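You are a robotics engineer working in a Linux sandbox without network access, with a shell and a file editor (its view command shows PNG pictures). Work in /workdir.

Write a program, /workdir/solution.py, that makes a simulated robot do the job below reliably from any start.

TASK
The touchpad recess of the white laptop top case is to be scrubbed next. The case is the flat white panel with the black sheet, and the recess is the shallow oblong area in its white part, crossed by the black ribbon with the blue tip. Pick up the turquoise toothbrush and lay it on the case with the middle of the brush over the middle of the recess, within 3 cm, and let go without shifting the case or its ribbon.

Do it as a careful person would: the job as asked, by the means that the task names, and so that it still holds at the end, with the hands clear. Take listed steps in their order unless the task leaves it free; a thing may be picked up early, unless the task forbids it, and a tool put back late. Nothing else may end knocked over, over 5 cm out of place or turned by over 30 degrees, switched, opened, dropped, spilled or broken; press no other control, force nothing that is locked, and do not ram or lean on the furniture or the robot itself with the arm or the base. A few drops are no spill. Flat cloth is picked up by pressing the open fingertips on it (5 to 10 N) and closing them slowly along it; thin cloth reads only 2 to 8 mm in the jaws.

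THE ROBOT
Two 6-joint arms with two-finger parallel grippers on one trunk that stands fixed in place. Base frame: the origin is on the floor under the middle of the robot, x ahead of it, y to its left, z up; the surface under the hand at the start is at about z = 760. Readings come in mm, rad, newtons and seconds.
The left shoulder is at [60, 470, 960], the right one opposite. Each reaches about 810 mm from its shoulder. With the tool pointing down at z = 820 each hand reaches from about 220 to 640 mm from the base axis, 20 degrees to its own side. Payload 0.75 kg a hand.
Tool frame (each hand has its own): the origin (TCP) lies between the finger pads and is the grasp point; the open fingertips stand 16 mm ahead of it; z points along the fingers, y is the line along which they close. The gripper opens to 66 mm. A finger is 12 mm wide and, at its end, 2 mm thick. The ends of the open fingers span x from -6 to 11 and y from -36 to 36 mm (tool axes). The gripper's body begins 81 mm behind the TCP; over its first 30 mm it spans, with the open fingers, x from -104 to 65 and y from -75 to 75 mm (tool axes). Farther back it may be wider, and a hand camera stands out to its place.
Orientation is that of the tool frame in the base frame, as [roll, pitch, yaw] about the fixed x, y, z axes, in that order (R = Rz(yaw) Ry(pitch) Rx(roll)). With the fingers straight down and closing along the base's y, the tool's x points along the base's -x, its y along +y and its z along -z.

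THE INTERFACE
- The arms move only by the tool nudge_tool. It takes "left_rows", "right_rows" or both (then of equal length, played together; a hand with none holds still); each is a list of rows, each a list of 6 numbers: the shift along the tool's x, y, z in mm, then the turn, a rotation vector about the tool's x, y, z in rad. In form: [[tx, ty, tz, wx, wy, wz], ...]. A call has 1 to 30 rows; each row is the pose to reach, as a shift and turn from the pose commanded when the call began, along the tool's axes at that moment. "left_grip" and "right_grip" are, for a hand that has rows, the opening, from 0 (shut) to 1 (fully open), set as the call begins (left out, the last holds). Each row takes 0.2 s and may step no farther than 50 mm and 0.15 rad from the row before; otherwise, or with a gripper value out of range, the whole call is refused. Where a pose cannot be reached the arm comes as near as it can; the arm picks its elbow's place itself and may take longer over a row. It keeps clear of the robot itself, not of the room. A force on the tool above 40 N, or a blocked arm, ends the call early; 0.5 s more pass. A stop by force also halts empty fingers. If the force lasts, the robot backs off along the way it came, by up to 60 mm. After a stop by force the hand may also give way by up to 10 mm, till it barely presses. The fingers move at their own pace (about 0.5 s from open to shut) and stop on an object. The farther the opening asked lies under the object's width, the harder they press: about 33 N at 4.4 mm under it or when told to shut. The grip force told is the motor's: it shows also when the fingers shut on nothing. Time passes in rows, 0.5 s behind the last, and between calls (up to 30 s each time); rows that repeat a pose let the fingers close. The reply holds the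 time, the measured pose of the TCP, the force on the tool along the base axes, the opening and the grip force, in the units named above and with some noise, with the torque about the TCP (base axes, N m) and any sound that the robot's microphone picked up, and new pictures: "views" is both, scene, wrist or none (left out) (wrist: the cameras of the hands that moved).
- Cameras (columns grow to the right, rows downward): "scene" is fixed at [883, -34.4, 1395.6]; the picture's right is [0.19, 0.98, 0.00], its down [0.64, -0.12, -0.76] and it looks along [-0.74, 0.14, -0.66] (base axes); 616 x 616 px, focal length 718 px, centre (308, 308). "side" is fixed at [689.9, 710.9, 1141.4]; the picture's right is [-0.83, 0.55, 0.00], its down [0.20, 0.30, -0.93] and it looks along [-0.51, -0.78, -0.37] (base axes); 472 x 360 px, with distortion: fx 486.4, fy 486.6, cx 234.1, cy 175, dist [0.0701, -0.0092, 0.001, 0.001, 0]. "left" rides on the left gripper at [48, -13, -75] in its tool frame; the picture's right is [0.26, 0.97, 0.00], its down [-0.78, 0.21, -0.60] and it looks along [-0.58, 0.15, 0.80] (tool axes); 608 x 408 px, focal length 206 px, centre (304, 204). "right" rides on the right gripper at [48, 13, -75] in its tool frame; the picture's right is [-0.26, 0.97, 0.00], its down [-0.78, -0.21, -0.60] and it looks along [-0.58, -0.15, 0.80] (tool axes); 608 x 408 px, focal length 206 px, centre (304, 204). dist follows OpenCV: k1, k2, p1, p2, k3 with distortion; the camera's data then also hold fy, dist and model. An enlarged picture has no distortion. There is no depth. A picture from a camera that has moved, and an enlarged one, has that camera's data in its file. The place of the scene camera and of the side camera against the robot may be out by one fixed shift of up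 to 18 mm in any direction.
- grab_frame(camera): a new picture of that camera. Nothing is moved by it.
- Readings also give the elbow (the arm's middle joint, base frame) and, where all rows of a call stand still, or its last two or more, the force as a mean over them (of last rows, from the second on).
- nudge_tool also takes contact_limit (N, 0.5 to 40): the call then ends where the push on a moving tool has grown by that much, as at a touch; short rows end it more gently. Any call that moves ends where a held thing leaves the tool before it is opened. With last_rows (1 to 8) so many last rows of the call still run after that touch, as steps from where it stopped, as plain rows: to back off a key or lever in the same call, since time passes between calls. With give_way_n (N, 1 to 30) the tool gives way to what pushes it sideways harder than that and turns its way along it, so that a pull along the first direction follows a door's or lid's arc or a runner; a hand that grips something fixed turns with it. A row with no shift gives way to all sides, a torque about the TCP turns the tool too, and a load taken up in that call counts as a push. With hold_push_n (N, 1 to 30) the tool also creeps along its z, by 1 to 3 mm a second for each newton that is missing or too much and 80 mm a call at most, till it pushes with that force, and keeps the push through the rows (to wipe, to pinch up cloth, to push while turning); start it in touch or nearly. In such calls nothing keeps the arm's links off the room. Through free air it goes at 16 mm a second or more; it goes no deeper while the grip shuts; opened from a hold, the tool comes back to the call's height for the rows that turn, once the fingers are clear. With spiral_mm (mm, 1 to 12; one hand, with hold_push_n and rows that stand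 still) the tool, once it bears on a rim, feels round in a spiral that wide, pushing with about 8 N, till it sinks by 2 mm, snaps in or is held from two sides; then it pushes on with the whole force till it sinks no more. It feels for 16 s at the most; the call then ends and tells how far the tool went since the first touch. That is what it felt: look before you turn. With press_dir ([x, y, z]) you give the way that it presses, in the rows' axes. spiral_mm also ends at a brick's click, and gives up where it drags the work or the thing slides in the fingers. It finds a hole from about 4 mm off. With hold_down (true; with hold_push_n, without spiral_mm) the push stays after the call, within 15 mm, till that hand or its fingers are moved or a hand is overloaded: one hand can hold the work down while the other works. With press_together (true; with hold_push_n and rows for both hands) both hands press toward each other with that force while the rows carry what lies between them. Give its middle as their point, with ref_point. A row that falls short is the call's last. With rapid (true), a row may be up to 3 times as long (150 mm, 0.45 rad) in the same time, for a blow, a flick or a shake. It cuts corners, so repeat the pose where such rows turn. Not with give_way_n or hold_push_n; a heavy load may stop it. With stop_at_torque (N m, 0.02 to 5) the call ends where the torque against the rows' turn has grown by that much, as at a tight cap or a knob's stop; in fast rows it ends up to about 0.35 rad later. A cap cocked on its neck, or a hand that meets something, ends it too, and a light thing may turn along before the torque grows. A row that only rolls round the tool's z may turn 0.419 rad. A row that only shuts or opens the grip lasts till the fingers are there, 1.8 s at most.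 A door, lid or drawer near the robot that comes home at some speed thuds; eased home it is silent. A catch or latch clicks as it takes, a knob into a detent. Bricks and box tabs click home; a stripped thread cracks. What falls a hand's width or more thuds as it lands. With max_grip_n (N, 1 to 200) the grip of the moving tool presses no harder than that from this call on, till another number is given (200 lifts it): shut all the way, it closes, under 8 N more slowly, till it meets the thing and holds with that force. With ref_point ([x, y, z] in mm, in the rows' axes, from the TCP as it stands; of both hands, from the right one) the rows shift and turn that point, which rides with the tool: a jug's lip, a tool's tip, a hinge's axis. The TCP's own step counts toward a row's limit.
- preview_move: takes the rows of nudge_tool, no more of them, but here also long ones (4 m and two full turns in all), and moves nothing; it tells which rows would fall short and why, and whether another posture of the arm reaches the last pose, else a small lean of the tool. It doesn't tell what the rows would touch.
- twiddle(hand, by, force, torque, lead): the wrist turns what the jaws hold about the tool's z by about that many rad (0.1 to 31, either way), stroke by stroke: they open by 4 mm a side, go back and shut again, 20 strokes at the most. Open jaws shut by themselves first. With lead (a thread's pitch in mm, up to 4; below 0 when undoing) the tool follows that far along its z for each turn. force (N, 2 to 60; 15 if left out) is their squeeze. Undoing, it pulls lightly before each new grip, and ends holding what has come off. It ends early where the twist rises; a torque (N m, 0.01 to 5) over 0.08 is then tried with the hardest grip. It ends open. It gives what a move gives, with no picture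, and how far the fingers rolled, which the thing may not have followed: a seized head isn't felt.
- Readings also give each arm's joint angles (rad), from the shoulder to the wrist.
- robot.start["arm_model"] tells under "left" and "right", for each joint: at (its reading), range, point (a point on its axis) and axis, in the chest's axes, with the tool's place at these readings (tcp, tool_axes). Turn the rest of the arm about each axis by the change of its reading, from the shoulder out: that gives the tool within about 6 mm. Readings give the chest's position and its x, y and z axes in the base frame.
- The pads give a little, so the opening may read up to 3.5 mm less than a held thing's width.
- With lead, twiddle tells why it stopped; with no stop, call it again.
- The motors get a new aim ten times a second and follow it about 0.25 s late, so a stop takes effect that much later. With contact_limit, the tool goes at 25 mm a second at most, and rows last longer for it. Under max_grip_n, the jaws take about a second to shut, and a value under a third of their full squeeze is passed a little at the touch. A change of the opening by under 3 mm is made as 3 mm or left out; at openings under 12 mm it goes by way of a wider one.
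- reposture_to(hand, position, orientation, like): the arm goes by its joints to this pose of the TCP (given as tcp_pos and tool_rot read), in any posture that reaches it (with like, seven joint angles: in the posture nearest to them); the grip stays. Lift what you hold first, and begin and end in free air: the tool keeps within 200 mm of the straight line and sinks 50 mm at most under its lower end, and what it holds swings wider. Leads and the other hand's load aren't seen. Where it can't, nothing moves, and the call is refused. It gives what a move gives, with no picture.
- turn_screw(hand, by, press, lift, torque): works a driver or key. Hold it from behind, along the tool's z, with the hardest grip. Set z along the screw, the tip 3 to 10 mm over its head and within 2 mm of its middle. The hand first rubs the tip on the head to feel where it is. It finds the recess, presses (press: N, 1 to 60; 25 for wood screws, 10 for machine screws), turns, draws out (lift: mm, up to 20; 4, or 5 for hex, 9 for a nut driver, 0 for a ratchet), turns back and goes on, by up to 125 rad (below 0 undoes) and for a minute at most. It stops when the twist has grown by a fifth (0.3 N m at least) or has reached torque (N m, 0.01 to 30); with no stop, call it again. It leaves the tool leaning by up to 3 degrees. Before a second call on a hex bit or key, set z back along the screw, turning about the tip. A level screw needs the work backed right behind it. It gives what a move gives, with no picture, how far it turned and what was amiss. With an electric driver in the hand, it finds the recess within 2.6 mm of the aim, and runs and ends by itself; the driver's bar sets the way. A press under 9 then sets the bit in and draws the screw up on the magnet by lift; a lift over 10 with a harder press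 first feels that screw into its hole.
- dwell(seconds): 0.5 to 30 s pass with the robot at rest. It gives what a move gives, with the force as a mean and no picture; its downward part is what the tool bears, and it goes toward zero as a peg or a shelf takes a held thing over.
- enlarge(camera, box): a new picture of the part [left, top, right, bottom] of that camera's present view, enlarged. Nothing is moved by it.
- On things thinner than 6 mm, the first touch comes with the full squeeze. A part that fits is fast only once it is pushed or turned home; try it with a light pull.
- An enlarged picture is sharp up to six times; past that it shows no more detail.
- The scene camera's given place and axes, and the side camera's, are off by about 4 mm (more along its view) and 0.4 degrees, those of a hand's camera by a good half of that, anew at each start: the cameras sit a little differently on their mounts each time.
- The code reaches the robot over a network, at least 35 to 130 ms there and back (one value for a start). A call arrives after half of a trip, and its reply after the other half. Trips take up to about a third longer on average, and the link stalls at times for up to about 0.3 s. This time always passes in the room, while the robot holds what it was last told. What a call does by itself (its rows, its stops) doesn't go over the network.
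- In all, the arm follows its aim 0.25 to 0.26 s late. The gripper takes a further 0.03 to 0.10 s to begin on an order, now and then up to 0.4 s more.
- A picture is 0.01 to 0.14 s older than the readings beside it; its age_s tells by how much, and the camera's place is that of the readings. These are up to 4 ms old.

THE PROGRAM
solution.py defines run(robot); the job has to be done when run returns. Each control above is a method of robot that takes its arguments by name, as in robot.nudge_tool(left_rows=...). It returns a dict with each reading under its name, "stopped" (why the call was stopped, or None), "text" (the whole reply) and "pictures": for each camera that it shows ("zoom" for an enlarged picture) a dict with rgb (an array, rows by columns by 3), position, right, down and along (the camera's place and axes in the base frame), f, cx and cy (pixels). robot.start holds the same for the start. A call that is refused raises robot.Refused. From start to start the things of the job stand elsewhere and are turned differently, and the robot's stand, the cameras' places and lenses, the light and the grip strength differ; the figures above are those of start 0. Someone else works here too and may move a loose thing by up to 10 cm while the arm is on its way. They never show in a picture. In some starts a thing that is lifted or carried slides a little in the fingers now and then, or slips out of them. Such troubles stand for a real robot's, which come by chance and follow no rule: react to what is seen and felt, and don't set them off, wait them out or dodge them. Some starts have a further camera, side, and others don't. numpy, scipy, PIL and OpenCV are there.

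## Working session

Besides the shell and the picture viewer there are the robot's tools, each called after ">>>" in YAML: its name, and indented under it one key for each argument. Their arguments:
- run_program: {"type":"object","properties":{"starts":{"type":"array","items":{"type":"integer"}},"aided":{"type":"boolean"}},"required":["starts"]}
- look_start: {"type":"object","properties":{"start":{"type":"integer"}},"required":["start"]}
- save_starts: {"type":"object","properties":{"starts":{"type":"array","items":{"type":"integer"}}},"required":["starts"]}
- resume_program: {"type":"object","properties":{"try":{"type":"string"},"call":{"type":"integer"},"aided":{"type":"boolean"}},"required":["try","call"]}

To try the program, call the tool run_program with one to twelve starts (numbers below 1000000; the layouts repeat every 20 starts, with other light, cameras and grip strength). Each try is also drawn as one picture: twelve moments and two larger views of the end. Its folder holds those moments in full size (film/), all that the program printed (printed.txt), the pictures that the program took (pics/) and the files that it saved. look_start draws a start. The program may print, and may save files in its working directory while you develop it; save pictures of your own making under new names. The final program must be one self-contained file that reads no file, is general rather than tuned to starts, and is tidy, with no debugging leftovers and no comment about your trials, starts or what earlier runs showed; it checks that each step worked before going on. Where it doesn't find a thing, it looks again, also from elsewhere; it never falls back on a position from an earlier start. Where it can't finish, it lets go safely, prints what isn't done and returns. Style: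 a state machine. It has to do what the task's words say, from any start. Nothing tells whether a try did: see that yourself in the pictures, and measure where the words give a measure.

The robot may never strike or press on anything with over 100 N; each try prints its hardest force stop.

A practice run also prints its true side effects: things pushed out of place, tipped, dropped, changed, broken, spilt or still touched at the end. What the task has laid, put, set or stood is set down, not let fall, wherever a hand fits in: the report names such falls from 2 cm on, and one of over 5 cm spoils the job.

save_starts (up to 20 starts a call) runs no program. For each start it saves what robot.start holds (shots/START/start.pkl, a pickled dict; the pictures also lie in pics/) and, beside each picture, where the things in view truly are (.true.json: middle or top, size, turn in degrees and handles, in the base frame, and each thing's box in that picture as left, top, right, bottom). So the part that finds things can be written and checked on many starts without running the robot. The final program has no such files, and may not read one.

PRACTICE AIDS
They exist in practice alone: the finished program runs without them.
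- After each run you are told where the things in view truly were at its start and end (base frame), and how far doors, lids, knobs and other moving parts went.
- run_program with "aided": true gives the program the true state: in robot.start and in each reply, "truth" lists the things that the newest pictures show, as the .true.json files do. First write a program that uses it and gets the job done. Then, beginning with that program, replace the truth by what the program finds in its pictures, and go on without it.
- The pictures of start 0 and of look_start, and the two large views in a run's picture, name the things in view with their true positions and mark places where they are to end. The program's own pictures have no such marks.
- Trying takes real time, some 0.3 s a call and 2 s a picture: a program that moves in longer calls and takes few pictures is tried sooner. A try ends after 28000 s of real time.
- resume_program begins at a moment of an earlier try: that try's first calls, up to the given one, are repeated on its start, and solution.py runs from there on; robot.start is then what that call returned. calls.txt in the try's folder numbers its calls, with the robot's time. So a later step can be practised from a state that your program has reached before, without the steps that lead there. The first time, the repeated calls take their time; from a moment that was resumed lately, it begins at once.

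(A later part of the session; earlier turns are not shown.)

```bash
cd /workdir && cat src/motion.py
```

```text
class Hand:
    """One arm. It is steered by its pinch point, between the fingers just behind their ends."""

    PINCH = 11.0
    WRIST = 211.0  # from the pinch point back to the wrist's pitch joint
    LINK = 303.0  # length of the upper arm, and of the forearm
    STRETCH = 572.0  # the tool leans outward so that the wrist stays this near the shoulder
    MAX_LEAN = 0.45
    MAX_TWIST = 2.98
    FULL_OPENING = 66.0

    def __init__(self, robot, side, readings):
        self.robot, self.side, self.readings = robot, side, readings
        joint = robot.start["arm_model"][side]["point"][1]
        self.shoulder = np.add(readings["chest position"], np.dot(joint, readings["chest axes"]))
        self.tilt = np.eye(3)  # what the read orientation has over the true one
        self.aim_tcp, self.aim_axes = self.tcp, self.read_axes
        self.rising = None  # the way the shoulder last moved
        self.picture = None

    def reading(self, name):
        return self.readings[f"{self.side}_{name}"]

    @property
    def tcp(self):
        return np.array(self.reading("tcp_pos"), float)

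    @property
    def read_axes(self):
        return Rotation.from_euler("xyz", self.reading("tool_rot")).as_matrix()

    @property
    def axes(self):
        return self.tilt.T @ self.read_axes

    @property
    def point(self):
        return self.tcp + self.PINCH * self.axes[:, 2]

    @property
    def yaw(self):
        return np.arctan2(self.axes[1, 0], self.axes[0, 0])

    def view(self):
        if self.picture is None:
            self.take(self.robot.grab_frame(camera=self.side))
        view = View(self.picture, self.tcp, self.read_axes, self.reading("opening"))
        view.level(self.tilt)
        return view

    def take(self, reply):
        self.readings.update({name: reply[name] for name in self.readings if name in reply})
        self.picture = reply.get("pictures", {}).get(self.side)

    def reach(self, point):
        return level_distance(point, self.shoulder)

    def azimuth(self, point):
        return np.arctan2(point[..., 1] - self.shoulder[1], point[..., 0] - self.shoulder[0])

    def twist(self, point, yaw):
        """The wrist's roll that a yaw needs at a point, counted from the middle of its range."""
        return wrap(yaw - self.azimuth(point) - np.pi)

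    def elevation(self, point):
        """The upper arm's angle over the horizon."""
        out, up = self.reach(point), point[2] + self.WRIST - self.shoulder[2]
        stretch = min(np.hypot(out, up), self.STRETCH)
        return np.arctan2(up, out) + np.arccos(stretch / (2 * self.LINK))

    def posture(self, point, yaw):
        """Tool axes with x along the yaw and the fingers as nearly straight down as reach allows."""
        outward = heading(self.azimuth(point))
        for lean in np.arange(0.0, self.MAX_LEAN, 0.01):
            wrist = point + self.WRIST * (np.cos(lean) * UP - np.sin(lean) * outward)
            if np.linalg.norm(wrist - self.shoulder) <= self.STRETCH:
                break
        upright = np.column_stack([heading(yaw), heading(yaw - np.pi / 2), -UP])
        return rotation(*lean * np.cross(outward, UP)) @ upright

    def lag(self, point):
        """How far from its aim the soft arm will come to rest on going to a point."""
        lag = self.tcp - self.aim_tcp
        climb = self.elevation(point) - self.elevation(self.point)
        if abs(climb) > 0.015 and (climb > 0) != self.rising:
            self.rising = bool(climb > 0)
            outward = heading(self.azimuth(point))
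            sideways = np.cross(UP, outward)
            out, up = (-6.0, 11 - 0.055 * self.reach(point)) if self.rising else (4.0, 7.0)
            return out * outward + up * UP + (lag @ sideways) * sideways
        return lag

    def move(self, point, yaw=None, pace=16.0, opening=None):
        """Bring the pinch point to a place, by `pace` mm a row; False if it was stopped."""
        yaw = self.yaw if yaw is None else yaw
        twist_now = self.twist(self.point, self.yaw)
        twist = twist_now + wrap(self.twist(point, yaw) - twist_now)
        if abs(twist) > self.MAX_TWIST + 0.25:
            twist = wrap(twist)
        twist = np.clip(twist, -self.MAX_TWIST, self.MAX_TWIST)
        turn = twist - twist_now + wrap(self.azimuth(point) - self.azimuth(self.point))
        axes = self.posture(point, self.yaw + turn)
        lag = self.lag(point)
        start, end = self.tcp - lag, point - self.PINCH * axes[:, 2] - lag
        rest = Rotation.from_matrix(self.aim_axes.T @ self.tilt @ axes @ rotation(0, 0, turn))
        count = int(np.ceil(max(np.linalg.norm(end - start) / pace,
                                (abs(turn) + rest.magnitude()) / 0.14, 1)))
        shares = np.linspace(0, 1, count + 1)
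        path = [(start + share * (end - start), self.aim_axes @ rotation(*share * rest.as_rotvec())
                 @ rotation(0, 0, -share * turn)) for share in shares]
        slack = np.linspace(self.aim_tcp, start, int(np.linalg.norm(start - self.aim_tcp) / 40) + 2)
        return self.follow([(tcp, self.aim_axes) for tcp in slack[1:]] + path[1:] + path[-1:], opening)

    def shift(self, rise=0.0, rows=3, opening=None):
        """Raise or lower the aim and stay there."""
        return self.follow([(self.aim_tcp + rise * UP, self.aim_axes)] * rows, opening)

    def follow(self, path, opening=None):
        grip = {} if opening is None else {f"{self.side}_grip": opening / self.FULL_OPENING}
        for first in range(0, len(path), 20):
            part = path[first:first + 20]
            rows = [np.r_[(tcp - self.aim_tcp) @ self.aim_axes,
                          Rotation.from_matrix(self.aim_axes.T @ axes).as_rotvec()].tolist()
                    for tcp, axes in part]
            reply = self.robot.nudge_tool(**{f"{self.side}_rows": rows}, **grip)
            self.take(reply)
            self.aim_tcp, self.aim_axes = part[-1]
            if reply["stopped"]:
                print(f"The {self.side} hand was stopped: {reply['stopped']}")
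                self.aim_tcp, self.aim_axes, self.rising = self.tcp, self.read_axes, None
                return False
        return True

    def touch_down(self, lowest, step):
        """Sink in small steps till something bears the tool, then take the push off it again."""
        free_force, overdrive = self.reading("wrist_force")[2], 0.0
        while self.point[2] > lowest:
            height = self.point[2]
            if not self.shift(-step):
                return False
            sunk, force = height - self.point[2], self.reading("wrist_force")[2]
            overdrive = max(overdrive + step - sunk, 0.0)
            if sunk > 0.7 * step:
                free_force, overdrive = max(min(force, free_force + 1.0), 4.0), 0.0
            elif (force > max(free_force, 4.0) + 2.5 and overdrive > 1.2) or overdrive > 12:
                return self.shift(overdrive + 3.0, rows=1)
        return False

    def ease_up(self, rise):
        """Lift the fingertips a hair; by the shoulder alone, so that they drag on nothing."""
        goal = self.point[2] + rise
        axis = np.cross(heading(self.azimuth(self.point)), UP)
        for step in [5.0] + [2.0] * 18:
            if self.point[2] >= goal:
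                return True
            swing = rotation(*axis * step / self.reach(self.point))
            self.follow([(self.shoulder + swing @ (self.aim_tcp - self.shoulder), swing @ self.aim_axes)])
        return False


class State(Enum):
    SURVEY = auto()
    SEARCH = auto()
    APPROACH = auto()
    ALIGN = auto()
    GRIP = auto()
    CARRY = auto()
    AIM = auto()
    LOWER = auto()
    RELEASE = auto()
    WITHDRAW = auto()
    CLEAR = auto()
    FINISH = auto()
    GIVE_UP = auto()
    END = auto()


class Job:
    """Moves the brush in legs: to the recess, or first to a spot that both hands reach."""

    HOVER = 90.0  # over the brush, to look
    CARRY_HEIGHT = 36.0
    CLEAR_Z = 920.0
    NARROW = 32.0  # opening round the brush
    EASY_REACH = 570.0  # with the fingers straight down
    FULL_REACH = 645.0  # with the fingers leaning
    MAX_DROOP = 0.28
    GRIP_STATIONS = (36.0, 48.0, 26.0, 58.0, 18.0, 66.0)  # from the middle to the tail, best first
    TOLERANCE = 22.0
    MAX_TRIES = 16
    LOOKOUTS = ((280, 300, 980), (270, 90, 1000), (420, 110, 1000), (380, 400, 1000), (480, 280, 980))

    def __init__(self, robot):
        self.robot = robot
        readings = {name: value for name, value in robot.start.items() if name != "pictures"}
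        self.hands = [Hand(robot, side, readings) for side in ("left", "right")]
        self.fixed_cameras = [name for name in ("scene", "side") if name in robot.start["pictures"]]
        self.hand = self.hands[0]
        self.case = self.brush = self.place = self.origin = None
        self.final_leg = self.laid = False
        self.station = self.GRIP_STATIONS[0]
        self.sidestep = self.skew = self.droop = self.grip_height = 0.0
        self.tries = self.legs = self.searches = 0
        self.trouble = ""

    def run(self):
        state = State.SURVEY
        while state is not State.END:
            try:
                state = getattr(self, state.name.lower())()
            except self.robot.Refused as refusal:
                self.trouble = f"a call was refused ({refusal})"
                if state is State.GIVE_UP:
                    print(f"The hands could not be cleared: {self.trouble}.")
                state = State.END if state is State.GIVE_UP else State.GIVE_UP

    # Seeing

    def fixed_views(self):
        return [View(self.robot.grab_frame(camera=name)["pictures"][name])
                for name in self.fixed_cameras]

    def case_in(self, view):
        """The case in a view, which is levelled by it; None if it doesn't show."""
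        case = (self.case and find_case(view, self.case)) or find_case(view)
        if case:
            view.level(case.tilt)
        return case

    def sight_all(self):
        """Each camera's view with its case, the surest of which is kept; None if none shows it."""
        views = self.fixed_views()
        for hand in self.hands:
            hand.picture = None
            views.append(hand.view())
        sightings = [(view, self.case_in(view)) for view in views]
        cases = [(view.doubt(case.middle) / case.match, case) for view, case in sightings if case]
        if not cases:
            return None
        self.case = min(cases, key=lambda entry: entry[0])[1]
        return sightings

    def sight_case(self):
        """Measure the case from the working hand, and with it that hand's tilt."""
        view = self.hand.view()
        case = find_case(view, self.case)
        if not case or (case.match < 0.75 and level_distance(case.middle, self.case.middle) > 30):
            return False
        tilt = self.hand.tilt @ case.tilt
        if Rotation.from_matrix(tilt).magnitude() < 0.16:
            self.hand.tilt = tilt
        self.case = case
        return True

    def lying_brush(self, view, case):
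        """The brush at rest in a view, be it on the bench or on the case."""
        brush = find_brush(view, (BENCH_Z + BRUSH_AXIS) * UP)
        if brush and case and gap_to_box(case_coordinates(case, brush.middle), CASE_OUTLINE) == 0:
            brush = find_brush(view, case.middle + BRUSH_AXIS * UP)
        return brush

    def sight_brush(self, least_seen=0.65):
        brush = self.lying_brush(self.hand.view(), self.case)
        if brush and brush.seen > least_seen:
            self.brush = brush
            return True
        return False

    def holding(self):
        return 4.0 < self.hand.reading("opening") < BRUSH_WIDTH + 4

    def sight_held_brush(self):
        """Measure how the brush sits in the jaws; False if it doesn't show there."""
        hand, view = self.hand, self.hand.view()
        fits = []
        for droop in np.arange(-0.2, 0.8, 0.05):
            brush = find_brush(view, hand.point, np.cos(droop) * UP - np.sin(droop) * heading(hand.yaw))
            if brush and abs(wrap(brush.yaw - hand.yaw)) < 0.5:
                fits.append((brush.match, droop, brush))
        if not fits:
            return False
        _, self.droop, brush = max(fits, key=lambda fit: fit[0])
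        self.station = (hand.point - brush.middle) @ heading(brush.yaw) / np.cos(self.droop)
        self.skew = wrap(brush.yaw - hand.yaw)
        return True

    # Planning

    def surface_under(self, point):
        over_case = gap_to_box(case_coordinates(self.case, point), CASE_OUTLINE) == 0
        return BENCH_Z + CASE_FLOOR * over_case

    def pinch_at(self, place):
        """Where the pinch point is when it holds the brush lying at a place."""
        point = place.middle + self.station * heading(place.yaw)
        return np.r_[point[:2], self.surface_under(point) + BRUSH_AXIS]

    def grip_point(self):
        return self.pinch_at(self.brush) + self.sidestep * heading(self.brush.yaw + np.pi / 2)

    def choose_grip(self):
        """Where to take the brush, so that the fingers keep off the ribbon and the case's rim."""
        def merit(grip):
            station, sidestep = grip
            sweep = sidestep + np.linspace(-self.NARROW / 2, self.NARROW / 2, 17)[:, None]
            tips = case_coordinates(self.case, self.brush.middle + station * heading(self.brush.yaw)
                                    + sweep * heading(self.brush.yaw + np.pi / 2))
            rim = np.abs((np.abs(tips) - CASE_OUTLINE.max(0)).max(1))
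            room = min(gap_to_box(tips, CASE_RIBBON).min(), rim.min(), 14.0)
            return room - 0.1 * abs(station - self.GRIP_STATIONS[0]) - 0.3 * abs(sidestep)
        self.station, self.sidestep = max(product(self.GRIP_STATIONS, (0.0, -3.0, 3.0, -6.0, 6.0)),
                                          key=merit)

    def goal(self, hand, yaw):
        """The brush along the recess, turned little from a yaw, with the fingers beside the ribbon."""
        places = []
        for side in (1, -1):
            shifts = [shift for shift in range(9) if gap_to_box(
                CASE_RECESS + (0, side * (self.station + shift)), CASE_RIBBON) >= 16]
            middle = on_case(self.case, CASE_RECESS + (0, side * min(shifts, default=8)))
            places.append(Place(middle, wrap(self.case.yaw + side * np.pi / 2)))

        def effort(place):
            point = self.pinch_at(place)
            return abs(wrap(place.yaw - yaw)) + max(hand.reach(point) - self.EASY_REACH - 35, 0) / 5
        return min(places, key=effort)

    def relay_spot(self, sightings, yaw):
        """A place on bare bench that both hands reach; None if no view shows one."""
        step = 4.0
        grid = bench_grid(BENCH_AREA, step, self.case.middle[2])
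        local = case_coordinates(self.case, grid)
        bare = np.zeros(grid.shape[:2], bool)
        for view, case in sightings:
            if case:
                wood = view.sample(view.surfaces(), on_case(case, local) - CASE_FLOOR * UP)[..., 2]
                bare |= cv2.blur(wood, (3, 3)) > 0.5
        for station in np.linspace(-BRUSH_HALF, BRUSH_HALF, 17):
            bare |= level_distance(grid, self.brush.middle + station * heading(self.brush.yaw)) < 22
        bare &= (gap_to_box(local, CASE_OUTLINE) > 0) & (gap_to_box(local, CASE_RIBBON) > 0)
        bare = cv2.medianBlur(bare.astype(np.uint8), 3)
        room = step * cv2.distanceTransform(np.pad(bare, 1), cv2.DIST_L2, 5)[1:-1, 1:-1]
        reach = np.maximum(*(hand.reach(grid) for hand in self.hands))
        usable = (reach < self.FULL_REACH - 20) & (level_distance(grid, np.zeros(3)) > 270)
        best, best_score = None, -np.inf
        for turn in np.arange(-np.pi, np.pi, np.pi / 12):
            clearance = room
            for back in np.linspace(self.station - BRUSH_HALF, self.station + BRUSH_HALF, 9):
                across, down = -back * heading(yaw + turn)[1::-1] / step
                moved = cv2.warpAffine(room, np.array([[1, 0, -across], [0, 1, -down]]), room.shape[::-1])
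                clearance = np.minimum(clearance, moved + 10 * (abs(back) > 30))
            twist = np.maximum(*(np.abs(hand.twist(grid, yaw + turn)) for hand in self.hands))
            score = np.minimum(clearance, 70) - 0.5 * np.maximum(reach - 520, 0) - 25 * abs(turn)
            score[~usable | (clearance < 28) | (twist > Hand.MAX_TWIST - 0.15)] = -np.inf
            if score.max() > best_score:
                point = grid[np.unravel_index(np.argmax(score), score.shape)]
                best = Place(point - self.station * heading(yaw + turn), wrap(yaw + turn))
                best_score = score.max()
        return best

    def plan_leg(self, sightings):
        """Choose the hand and where it takes the brush; False if there is no way."""
        self.choose_grip()
        goals = {hand: self.goal(hand, self.brush.yaw) for hand in self.hands}
        to_brush = {hand: hand.reach(self.pinch_at(self.brush)) for hand in self.hands}
        to_goal = {hand: hand.reach(self.pinch_at(goals[hand])) for hand in self.hands}
        picker, layer = min(to_brush, key=to_brush.get), min(to_goal, key=to_goal.get)
        if to_goal[picker] < self.EASY_REACH:
            layer = picker
        spot = None
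        if layer is not picker and to_brush[layer] > self.EASY_REACH:
            spot = self.relay_spot(sightings, goals[layer].yaw)
        self.final_leg = not spot or layer.reach(self.pinch_at(spot)) > to_brush[layer] - 25
        self.hand, self.place = (layer, goals[layer]) if self.final_leg else (picker, spot)
        return max(to_brush[self.hand], to_goal[layer]) < self.FULL_REACH

    def send(self, hand, lookout):
        """Take an empty hand to a high place on its own side; False if it doesn't get there."""
        point = np.multiply(lookout, (1.0, np.sign(hand.shoulder[1]), 1.0))
        if np.linalg.norm(hand.point - point) > 40:
            hand.move(point, hand.azimuth(point) + np.pi - 0.8 * np.sign(hand.shoulder[1]),
                      pace=40.0, opening=Hand.FULL_OPENING)
        return np.linalg.norm(hand.point - point) < 55

    def other_hand(self):
        return self.hands[self.hand is self.hands[0]]

    def retry(self, trouble, state=State.WITHDRAW):
        self.trouble = trouble
        self.tries += 1
        if self.tries > self.MAX_TRIES:
            return State.GIVE_UP
        print(f"Trying again: {trouble}.")
        return state

    def take_back(self, trouble):
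        """Return the held brush to where it was picked up."""
        self.place, self.final_leg = self.origin, False
        return self.retry(trouble, State.CARRY)

    def shorten_leg(self):
        """Make for the nearer end of the leg, as both are known to be fit to lay the brush on."""
        if (level_distance(self.pinch_at(self.origin), self.hand.point)
                < level_distance(self.pinch_at(self.place), self.hand.point)):
            self.place, self.final_leg = self.origin, False

    # States

    def survey(self):
        """Find the case and the brush; see whether the job is done, else plan the next leg."""
        sightings = self.sight_all()
        found = [(view, case, self.lying_brush(view, case or self.case)) for view, case in sightings or ()]
        found = sorted((entry for entry in found if entry[2] and entry[2].seen > 0.65),
                       key=lambda entry: entry[0].doubt(entry[2].middle) / entry[2].seen)
        if not found:
            self.trouble = f"the {'toothbrush' if sightings else 'case'} was not found"
            return State.SEARCH
        self.brush = found[0][2]
        if self.laid:
            offsets = [level_distance(brush.middle, on_case(case, CASE_RECESS))
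                       for _, case, brush in found if case]
            if not offsets:
                self.trouble = "no view shows the toothbrush together with the case"
                return State.SEARCH
            print(f"The brush's middle lies {offsets[0]:.0f} mm from the middle of the recess.")
            if offsets[0] < self.TOLERANCE:
                clear = all(hand.point[2] > self.CLEAR_Z for hand in self.hands)
                return State.FINISH if clear else State.CLEAR
            self.laid = False
        if not self.plan_leg(sightings):
            self.trouble = "no way was found to bring it there within the arms' reach"
            return State.SEARCH
        self.legs += 1
        if self.legs > self.MAX_TRIES:
            self.trouble = "it did not come to lie there in many tries"
            return State.GIVE_UP
        return State.APPROACH

    def search(self):
        """Look from elsewhere: one hand goes to its next lookout while the other stands aside."""
        if self.searches >= 2 * len(self.LOOKOUTS):
            return State.GIVE_UP
        self.hand = self.hands[self.searches % 2]
        self.send(self.other_hand(), self.LOOKOUTS[0])
        self.send(self.hand, self.LOOKOUTS[(self.searches // 2 + (self.searches > 0)) % len(self.LOOKOUTS)])
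        self.searches += 1
        return State.SURVEY

    def approach(self):
        """Clear the other hand away and hover over the brush with the jaws along it."""
        hand = self.hand
        self.send(self.other_hand(), self.LOOKOUTS[0])
        for _ in range(2):
            if not hand.move(self.grip_point() + self.HOVER * UP, self.brush.yaw, pace=35.0,
                             opening=Hand.FULL_OPENING):
                return self.retry("the hand was stopped on its way to the toothbrush")
            self.sight_case()
            if not self.sight_brush(least_seen=0.45):
                return self.retry("the toothbrush does not show under the hand")
            self.choose_grip()
            distance = level_distance(self.grip_point(), hand.point)
            if distance < 25 and abs(wrap(self.brush.yaw - hand.yaw)) < 0.25:
                return State.ALIGN
            if distance > 70:
                break
        return self.retry("the toothbrush is not where it was")

    def align(self):
        """Come down round the handle in stages, each on a new picture."""
        hand = self.hand
        for height, opening in ((45.0, None), (22.0, None), (8.0, self.NARROW)):
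            if not self.sight_brush():
                return self.retry("the toothbrush is no longer under the hand")
            point = self.grip_point()
            leeway = 5 + 0.4 * (hand.point[2] - point[2])
            if level_distance(point, hand.point) > leeway or abs(wrap(self.brush.yaw - hand.yaw)) > 0.3:
                return self.retry("the toothbrush is not where it was")
            if not hand.move(point + height * UP, self.brush.yaw, opening=opening):
                return self.retry("the hand met something on its way down")
        return State.GRIP

    def brush_between_fingers(self):
        if not self.sight_brush():
            return False
        along, aside, _ = (self.pinch_at(self.brush) - self.hand.point) @ self.hand.axes
        return abs(along) < 12 and abs(aside) < 11 and abs(wrap(self.brush.yaw - self.hand.yaw)) < 0.3

    def grip(self):
        """Feel for the surface, lift the fingertips just clear of it, shut them and lift."""
        hand = self.hand
        if not self.brush_between_fingers():
            return self.retry("the toothbrush is not between the fingers")
        point = self.pinch_at(self.brush)
        if not hand.touch_down(point[2] - 15, step=2.0) or not hand.ease_up(1.0):
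            return self.retry("the fingers did not find the surface")
        if not self.brush_between_fingers():
            return self.retry("the toothbrush is not between the fingers")
        self.laid = False
        hand.shift(rows=5, opening=0.0)
        if not self.holding():
            return self.retry("the fingers shut without the toothbrush")
        self.origin = Place(self.brush.middle, self.brush.yaw)
        self.grip_height = hand.point[2] - point[2]
        hand.move(np.r_[hand.point[:2], self.carry_level()], pace=10.0)
        return State.CARRY

    def carry_level(self):
        """Low, but with the lower end of the brush well clear of the case and its ribbon."""
        dip = abs(np.sin(self.droop)) * (BRUSH_HALF + self.station * np.sign(self.droop))
        return BENCH_Z + BRUSH_AXIS + max(self.CARRY_HEIGHT, 24 + dip)

    def carry(self):
        """Go to the place in stretches, checking the hold and the height after each."""
        hand = self.hand
        for _ in range(12):
            if not self.holding():
                return self.retry("the toothbrush slipped out of the fingers")
            if not self.sight_held_brush() or abs(self.droop) > self.MAX_DROOP:
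                self.shorten_leg()
                return self.retry("the toothbrush has sagged in the fingers", State.LOWER)
            level = self.carry_level()
            point = np.r_[self.pinch_at(self.place)[:2], np.clip(hand.point[2], level, level + 8)]
            distance = level_distance(point, hand.point)
            if distance < 15:
                return State.AIM
            if hand.point[2] < level - 8:
                moved = hand.move(np.r_[hand.point[:2], level - 3], pace=10.0)
            else:
                share = 1 / np.ceil(distance / 200)
                point[:2] = hand.point[:2] + share * (point - hand.point)[:2]
                moved = hand.move(point, hand.yaw + share * wrap(self.place.yaw - self.skew - hand.yaw))
            if not moved and self.holding():
                return self.retry("the hand was stopped while carrying", State.CARRY)
        self.trouble = "the hand cannot get to the place"
        return State.GIVE_UP

    def aim(self):
        """Measure the case from over the place, and put the place right by it."""
        if self.place is self.origin:
            return State.LOWER
        if not self.sight_case() and not self.sight_all():
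            return self.take_back("the case was not found")
        if self.final_leg:
            self.place = self.goal(self.hand, self.hand.yaw)
        elif self.case_gap(self.place) < 20:
            self.place = self.relay_spot(self.sight_all() or (), self.place.yaw)
            if not self.place:
                return self.take_back("no bare spot was found that both hands reach")
        if level_distance(self.pinch_at(self.place), self.hand.point) > 30:
            return self.retry("the place is not where it was", State.CARRY)
        return State.LOWER

    def case_gap(self, place):
        stations = np.linspace(-BRUSH_HALF, BRUSH_HALF, 9)[:, None]
        local = case_coordinates(self.case, place.middle + stations * heading(place.yaw))
        return min(gap_to_box(local, CASE_OUTLINE).min(), gap_to_box(local, CASE_RIBBON).min())

    def lower(self):
        """Come down over the place, then sink till the brush rests."""
        hand = self.hand
        for height in (20.0, 7.0):
            self.sight_held_brush()
            if self.final_leg and self.sight_case():
                self.place = self.goal(hand, hand.yaw)
            point = self.pinch_at(self.place) + self.grip_height * UP
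            stops = [point + height * UP]
            if level_distance(point, hand.point) > 10 + height:
                stops.insert(0, np.r_[point[:2], self.carry_level()])
            for stop in stops:
                hand.move(stop, self.place.yaw - self.skew, pace=8.0)
                if not self.holding():
                    return self.retry("the toothbrush slipped out of the fingers")
        rests = hand.touch_down(point[2] - 12, step=1.5)
        if not self.holding():
            return self.retry("the toothbrush slipped out of the fingers")
        if not rests and self.place is not self.origin:
            return self.take_back("nothing bore the toothbrush at the place")
        self.laid = self.final_leg
        return State.RELEASE

    def release(self):
        """Open the fingers just a little, so that they touch nothing round the brush."""
        self.hand.shift(rows=4, opening=self.hand.reading("opening") + 13)
        return State.WITHDRAW

    def withdraw(self):
        """Rise straight up, and open fully once the fingers are clear."""
        hand = self.hand
        top = np.r_[hand.point[:2], BENCH_Z + BRUSH_AXIS + self.HOVER]
        if hand.point[2] < top[2] - 60:
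            hand.move(top - 55 * UP, pace=10.0)
        hand.move(top, pace=25.0, opening=Hand.FULL_OPENING)
        self.droop = 0.0
        return State.SURVEY

    def clear(self):
        """Take both hands well away, then check the brush once more."""
        if not all([self.send(hand, self.LOOKOUTS[0]) for hand in (self.other_hand(), self.hand)]):
            return self.retry("a hand was stopped on its way out", State.SURVEY)
        return State.SURVEY

    def finish(self):
        print("Done: the toothbrush lies over the touchpad recess, and the hands are clear.")
        return State.END

    def give_up(self):
        """Set down what is held, let go and clear the hands."""
        print(f"Not done: the toothbrush is not known to lie over the recess; {self.trouble}.")
        if self.holding():
            self.shorten_leg()
            self.lower()
            self.release()
        if self.hand.point[2] < BENCH_Z + self.HOVER:
            self.withdraw()
        self.clear()
        return State.END


def run(robot):
    Job(robot).run()
```

```bash
cd /workdir && cat src/vision.py
```

```text
"""Lay the turquoise toothbrush over the touchpad recess of the laptop top case.

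Lengths are in mm, angles in rad, forces in N, and places in the base frame.
"""
from collections import namedtuple
from enum import Enum, auto
from itertools import product

import cv2
import numpy as np
from scipy.ndimage import gaussian_filter1d
from scipy.optimize import least_squares
from scipy.spatial.transform import Rotation

UP = np.array([0.0, 0.0, 1.0])
BENCH_Z = 760.0
BENCH_AREA = (150.0, 850.0, -600.0, 600.0)

# The brush: its width along its length, from the head (-) to the tail (+).
BRUSH_HALF = 82.0
BRUSH_WIDTH = 16.0
BRUSH_AXIS = 5.0  # height of the handle's axis over what it lies on
BRUSH_ROUNDNESS = 0.65  # the handle's height over its width
BRUSH_WIDTHS = np.array([(-82, 0), (-79, 3), (-55, 6), (-47, 5.5), (-27, 6.5), (-12, 10),
                         (1, 12), (13, 10.5), (31, 14.5), (48, 16), (65, 14), (77, 10.5),
                         (84, 5), (85, 0)])

# The case in its own axes: x from the recess toward the black sheet, y along its length.
CASE_FLOOR = 7.0
CASE_RIM = 5.0  # over the floor
CASE_OUTLINE = np.array([(-94, -144), (94, -144), (94, 144), (-94, 144.0)])
CASE_SHEET = np.array([(-19, -125), (68, -125), (68, 124.5), (-19, 124.5), (-19, 30), (-8, 30),
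                       (-8, 74.5), (22, 74.5), (22, 21), (27.5, 21), (27.5, -65), (15.5, -65),
                       (15.5, -59), (-8, -59), (-8, -15.5), (-19, -15.5)])
CASE_LABEL = np.array([(40, 45.5), (54, 45.5), (54, 65), (40, 65)])
CASE_RIBBON = np.array([(-116, -29), (-13, -29), (-13, -5), (-116, -5.0)])
CASE_RECESS = np.array([-48.0, -22.0])

# A finger's hull in the tool frame, with y counted outward from its pad.
FINGER_HULL = np.array([(x, y, z) for z, half, inner, outer in
                        ((17, 7.5, -0.5, 3), (-40, 13, 3, 46), (-81, 18, 7, 46))
                        for x in (-half, half) for y in (inner, outer)])

Brush = namedtuple("Brush", "middle yaw match seen")  # yaw points to the tail
Case = namedtuple("Case", "middle yaw match tilt", defaults=(0.0, np.eye(3)))
Place = namedtuple("Place", "middle yaw")


def wrap(angle):
    return (angle + np.pi) % (2 * np.pi) - np.pi


def heading(yaw):
    return np.array([np.cos(yaw), np.sin(yaw), 0.0])


def rotation(*vector):
    return Rotation.from_rotvec(vector).as_matrix()


def level_distance(first, second):
    return np.linalg.norm((first - second)[..., :2], axis=-1)


def on_case(case, points):
    """Base-frame places, on the case's floor, of points given in the case's axes."""
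    axes = np.array([heading(case.yaw), heading(case.yaw + np.pi / 2)])
    return case.middle + np.asarray(points, float) @ axes


def case_coordinates(case, points):
    axes = np.array([heading(case.yaw), heading(case.yaw + np.pi / 2)])
    return (np.asarray(points, float) - case.middle) @ axes.T


def bench_grid(area, step, z):
    """Points of a level grid; rows run along x and columns along y."""
    x, y = np.meshgrid(np.arange(area[0], area[1], step), np.arange(area[2], area[3], step),
                       indexing="ij")
    return np.dstack([x, y, np.full_like(x, z)])


class View:
    """One picture with its camera; a hand's picture also knows where its fingers are."""

    def __init__(self, picture, tcp=None, axes=None, opening=None):
        self.rgb = np.asarray(picture["rgb"], np.float32)
        self.position = np.asarray(picture["position"], float)
        self.axes = np.array([picture["right"], picture["down"], picture["along"]], float)
        self.focal = np.array([picture["f"], picture.get("fy", picture["f"])])
        self.centre = np.array([picture["cx"], picture["cy"]]) - 0.5
        self.dist = np.asarray(picture.get("dist", np.zeros(5)), float)
        self.tcp = tcp
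        self.clear = np.ones(self.rgb.shape[:2], np.float32)
        if tcp is not None:
            for side in (-1, 1):
                hull = (FINGER_HULL + (0, max(opening, BRUSH_WIDTH) / 2, 0)) * (1, side, 1)
                outline = self.project(tcp + hull @ axes.T).round().astype(np.int32)
                cv2.fillConvexPoly(self.clear, cv2.convexHull(outline), 0)

    def level(self, tilt):
        """Take a known tilt of the hand out of the camera's place."""
        if self.tcp is not None:
            self.position = self.tcp + (self.position - self.tcp) @ tilt
            self.axes = self.axes @ tilt

    def doubt(self, point):
        """About how far off this view may put a point."""
        return 15.0 if self.tcp is None else 0.08 * np.linalg.norm(point - self.position)

    def project(self, points):
        local = (points - self.position) @ self.axes.T
        flat = local[..., :2] / np.maximum(local[..., 2:], 1.0)
        r2 = np.minimum((flat ** 2).sum(-1, keepdims=True), 2.0)
        return flat * (1 + self.dist[0] * r2 + self.dist[1] * r2 ** 2) * self.focal + self.centre

    def rays(self, pixels):
        flat = (pixels - self.centre) / self.focal
        r2 = (flat ** 2).sum(-1, keepdims=True)
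        flat = flat / (1 + self.dist[0] * r2 + self.dist[1] * r2 ** 2)
        return np.column_stack([flat, np.ones(len(flat))]) @ self.axes

    def sample(self, image, points):
        """What an image of this view holds at a 2-D array of places; 0 outside it."""
        pixels = np.clip(self.project(points), -9, 9999).astype(np.float32)
        return cv2.remap(image, pixels, None, cv2.INTER_LINEAR)

    def turquoise(self):
        red, green, blue = cv2.split(cv2.GaussianBlur(self.rgb, (0, 0), 0.7))
        return ((green - red > 0.13 * (green + red) + 5) & (blue > 0.75 * green)
                & (blue < 1.15 * green)).astype(np.uint8)

    def surfaces(self):
        """How white, how dark and how much like the wooden bench each pixel is, 0 to 1."""
        rgb = cv2.GaussianBlur(self.rgb, (0, 0), 0.8)
        light = rgb.min(2)
        level = max(np.percentile(light, 97), 120.0)
        paper = np.median(rgb[light >= np.percentile(light, 97)], axis=0)
        red, _, blue = cv2.split(rgb * np.clip(paper.mean() / paper, 0.85, 1.15).astype(np.float32))
        wood = np.clip(((red - blue) / (red + blue + 30) - 0.07) / 0.08, 0, 1)
        pale = np.clip((light / level - 0.35) / 0.25, 0, 1)
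        keep = self.clear * (1 - self.turquoise())
        return cv2.merge([(keep * layer).astype(np.float32)
                          for layer in (pale * (1 - wood), (1 - pale) * (1 - wood), wood)])


def find_brush(view, origin, normal=UP):
    """The brush, taken to have its axis in the plane through origin; None if it isn't seen."""
    mask = view.turquoise()
    _, labels, stats, _ = cv2.connectedComponentsWithStats(mask)
    rays = view.rays(np.column_stack([columns, rows]))
    slope = np.maximum(-rays @ normal, 1e-3)
    depth = (view.position - origin) @ normal / slope
    points = view.position + depth[:, None] * rays
    areas = depth ** 2 / view.focal.prod() / slope
    inside = np.all((points[:, :2] > BENCH_AREA[::2]) & (points[:, :2] < BENCH_AREA[1::2]), axis=1)
    found = []
    for label in 1 + np.argsort(-stats[1:, cv2.CC_STAT_AREA])[:4]:
        blob = inside & (labels[rows, columns] == label)
        if blob.sum() >= 30 and 250 < areas[blob].sum() < 6000:
            found.append(fit_brush(view, normal, points[inside], areas[inside], blob[inside]))
    found = [brush for brush in found if brush.match > 0.88 and brush.seen > 0.45]
    return max(found, key=lambda brush: brush.match * brush.seen, default=None)


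def fit_brush(view, normal, points, areas, member):
    """Match the brush's widths to those of the turquoise points that lie in line with a blob."""
    for _ in range(2):
        centre = np.average(points[member], axis=0, weights=areas[member])
        axis = np.linalg.eigh(np.cov(points[member].T, aweights=areas[member]))[1][:, -1]
        along = (points - centre) @ axis
        aside = (points - centre) @ np.cross(normal, axis)
        member = member | ((np.abs(aside) < 9) & (np.abs(along) < 130))
    sight = view.position - centre
    widening = np.hypot(1, BRUSH_ROUNDNESS * (sight @ np.cross(normal, axis)) / (sight @ normal))
    stations = np.arange(-200.0, 201.0)
    widths = np.histogram(along[member], len(stations), (-200.5, 200.5), weights=areas[member])[0]
    hidden = view.sample(view.clear, (centre + stations[:, None] * axis)[None])[0] < 0.9
    clear = np.convolve(hidden, np.ones(9), "same") == 0
    widths = clear * gaussian_filter1d(widths, 2.0) / widening
    shifts = np.arange(-100.0, 101.0)
    fits = []
    for sign in (1, -1):
        models = np.interp(sign * (stations - shifts[:, None]), *BRUSH_WIDTHS.T)
        shown = models * clear
        scale = np.clip(shown @ widths / ((shown ** 2).sum(1) + 1e-6), 0.45, 1.3)
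        match = 1 - ((widths - scale[:, None] * shown) ** 2).sum(1) / (widths @ widths + 1e-6)
        best = np.argmax(match)
        fits.append(Brush(centre + shifts[best] * axis, np.arctan2(sign * axis[1], sign * axis[0]),
                          match[best], shown[best].sum() / models[best].sum()))
    return max(fits, key=lambda brush: brush.match)


def case_template(yaw, step):
    """Evidence that white, dark and wood give for the case, on a grid about its middle."""
    half = int(np.ceil(200 / step))
    template = np.zeros((2 * half + 1, 2 * half + 1, 3), np.float32)
    turned = Case(np.zeros(3), yaw)
    for outline, evidence in ((CASE_OUTLINE + 14 * np.sign(CASE_OUTLINE), (-1, -0.3, 0.6)),
                              (CASE_OUTLINE, (1, -1, -1)), (CASE_SHEET, (-0.7, 1, -1)),
                              (CASE_LABEL, (1, -1, -1)), (CASE_RIBBON, (-0.5, 1, -0.5))):
        corners = (on_case(turned, outline)[:, 1::-1] / step + half) * 16
        cv2.fillPoly(template, [corners.round().astype(np.int32)], evidence, shift=4)
    return template


def find_case(view, near=None):
    """The case, sought all over the bench or within 13 cm of a former sighting; or None."""
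    step = 4.0
    if near is None:
        area, yaws = BENCH_AREA, np.arange(-np.pi, np.pi, np.pi / 36)
    else:
        area = np.repeat(near.middle[:2], 2) + (-132, 133, -132, 133)
        yaws = near.yaw + np.arange(-0.6, 0.61, 0.06)
    grid = bench_grid(np.add(area, (-200, 200, -200, 200)), step, BENCH_Z + CASE_FLOOR)
    surfaces = view.surfaces()
    plan = view.sample(surfaces, grid)
    best = (-np.inf,)
    for yaw in yaws:
        scores = cv2.matchTemplate(plan, case_template(yaw, step), cv2.TM_CCORR)
        _, score, _, (column, row) = cv2.minMaxLoc(scores)
        best = max(best, (score, row, column, yaw))
    _, row, column, yaw = best
    margin = int(np.ceil(200 / step))
    case = refine_case(view, surfaces, Case(grid[row + margin, column + margin], yaw))
    return case if case is not None and case.match > 0.6 else None


def case_edges(viewpoint):
    """Points on the white edges seen from a viewpoint, with normals to the white and heights."""
    edges = []
    for outline, inward, height in ((CASE_OUTLINE, 1, CASE_RIM), (CASE_SHEET, -1, 0),
                                    (CASE_LABEL, 1, 0)):
        for start, end in zip(outline, np.roll(outline, -1, axis=0)):
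            length = np.linalg.norm(end - start)
            along = (end - start) / length
            normal = inward * np.array([-along[1], along[0]])
            outer_wall_shows = height > 0 and (viewpoint - start) @ normal < 0
            for distance in np.arange(3.0, length - 2, 4.0):
                point = start + distance * along
                if not outer_wall_shows and gap_to_box(point, CASE_RIBBON) > 6:
                    edges.append((point, normal, height))
    return (np.array(column) for column in zip(*edges))


def gap_to_box(points, corners):
    beyond = np.maximum(corners.min(0) - points, points - corners.max(0))
    return np.linalg.norm(np.maximum(beyond, 0), axis=-1)


def refine_case(view, surfaces, case):
    """Fit the case's edges, and with them a hand's tilt, which is read a few degrees off."""
    points, normals, heights = case_edges(case_coordinates(case, view.position))
    on_hand = view.tcp is not None
    pivot = view.tcp if on_hand else view.position
    doubt = np.array([1e3, 1e3, 4.0, 1e3, 0.06, 0.06] if on_hand else [1e3, 1e3, 1, 1e3, 1e-4, 1e-4])
    first = np.r_[case.middle, case.yaw, 0.0, 0.0]

    def frame(pose):
        tilt = rotation(pose[4], pose[5], 0)
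        axes = np.array([heading(pose[3]), heading(pose[3] + np.pi / 2), UP]) @ tilt.T
        return pivot + tilt @ (pose[:3] - pivot), axes

    def gaps(pose, rays, used):
        origin, axes = frame(pose)
        eye, rays = axes @ (view.position - origin), rays @ axes.T
        hits = eye + rays * ((heights[used] - eye[2]) / rays[:, 2])[:, None]
        return ((hits[:, :2] - points[used]) * normals[used]).sum(1)

    def misfit(pose, rays, used):
        return np.r_[0.5 * np.arcsinh(gaps(pose, rays, used)), (pose - first) / doubt]

    pose = first
    for span in (14, 9, 5, 4):
        offsets = np.arange(-span - 4, span + 4.1, 0.5)
        across = points[:, None] + offsets[:, None] * normals[:, None]
        origin, axes = frame(pose)
        probes = origin + across @ axes[:2] + heights[:, None, None] * axes[2]
        samples = view.sample(surfaces, probes)
        steps = 7.5 * gaussian_filter1d(samples[..., 0], 3.0, axis=1, order=1)[:, 8:-8]
        shown = samples.sum(2)[:, np.abs(offsets) <= 4].min(1) > 0.9
        used = shown & (steps.max(1) > 0.4)
        if used.sum() < 25:
            return None
        peaks = 8 + np.argmax(steps * (1 - 0.4 * (offsets[8:-8] / span) ** 2), axis=1)
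        rays = probes[used, peaks[used]] - view.position
        pose = least_squares(misfit, pose, args=(rays, used), x_scale="jac").x
    agreed = np.abs(gaps(pose, rays, used)) < 2.0
    view.debug = (pose, probes[used, len(offsets) // 2], agreed, np.abs(normals[used][agreed]).sum(0))
    if np.abs(normals[used][agreed]).sum(0).min() < 6:
        return None
    return Case(pose[:3], wrap(pose[3]), agreed.sum() / shown.sum(), rotation(pose[4], pose[5], 0))
```

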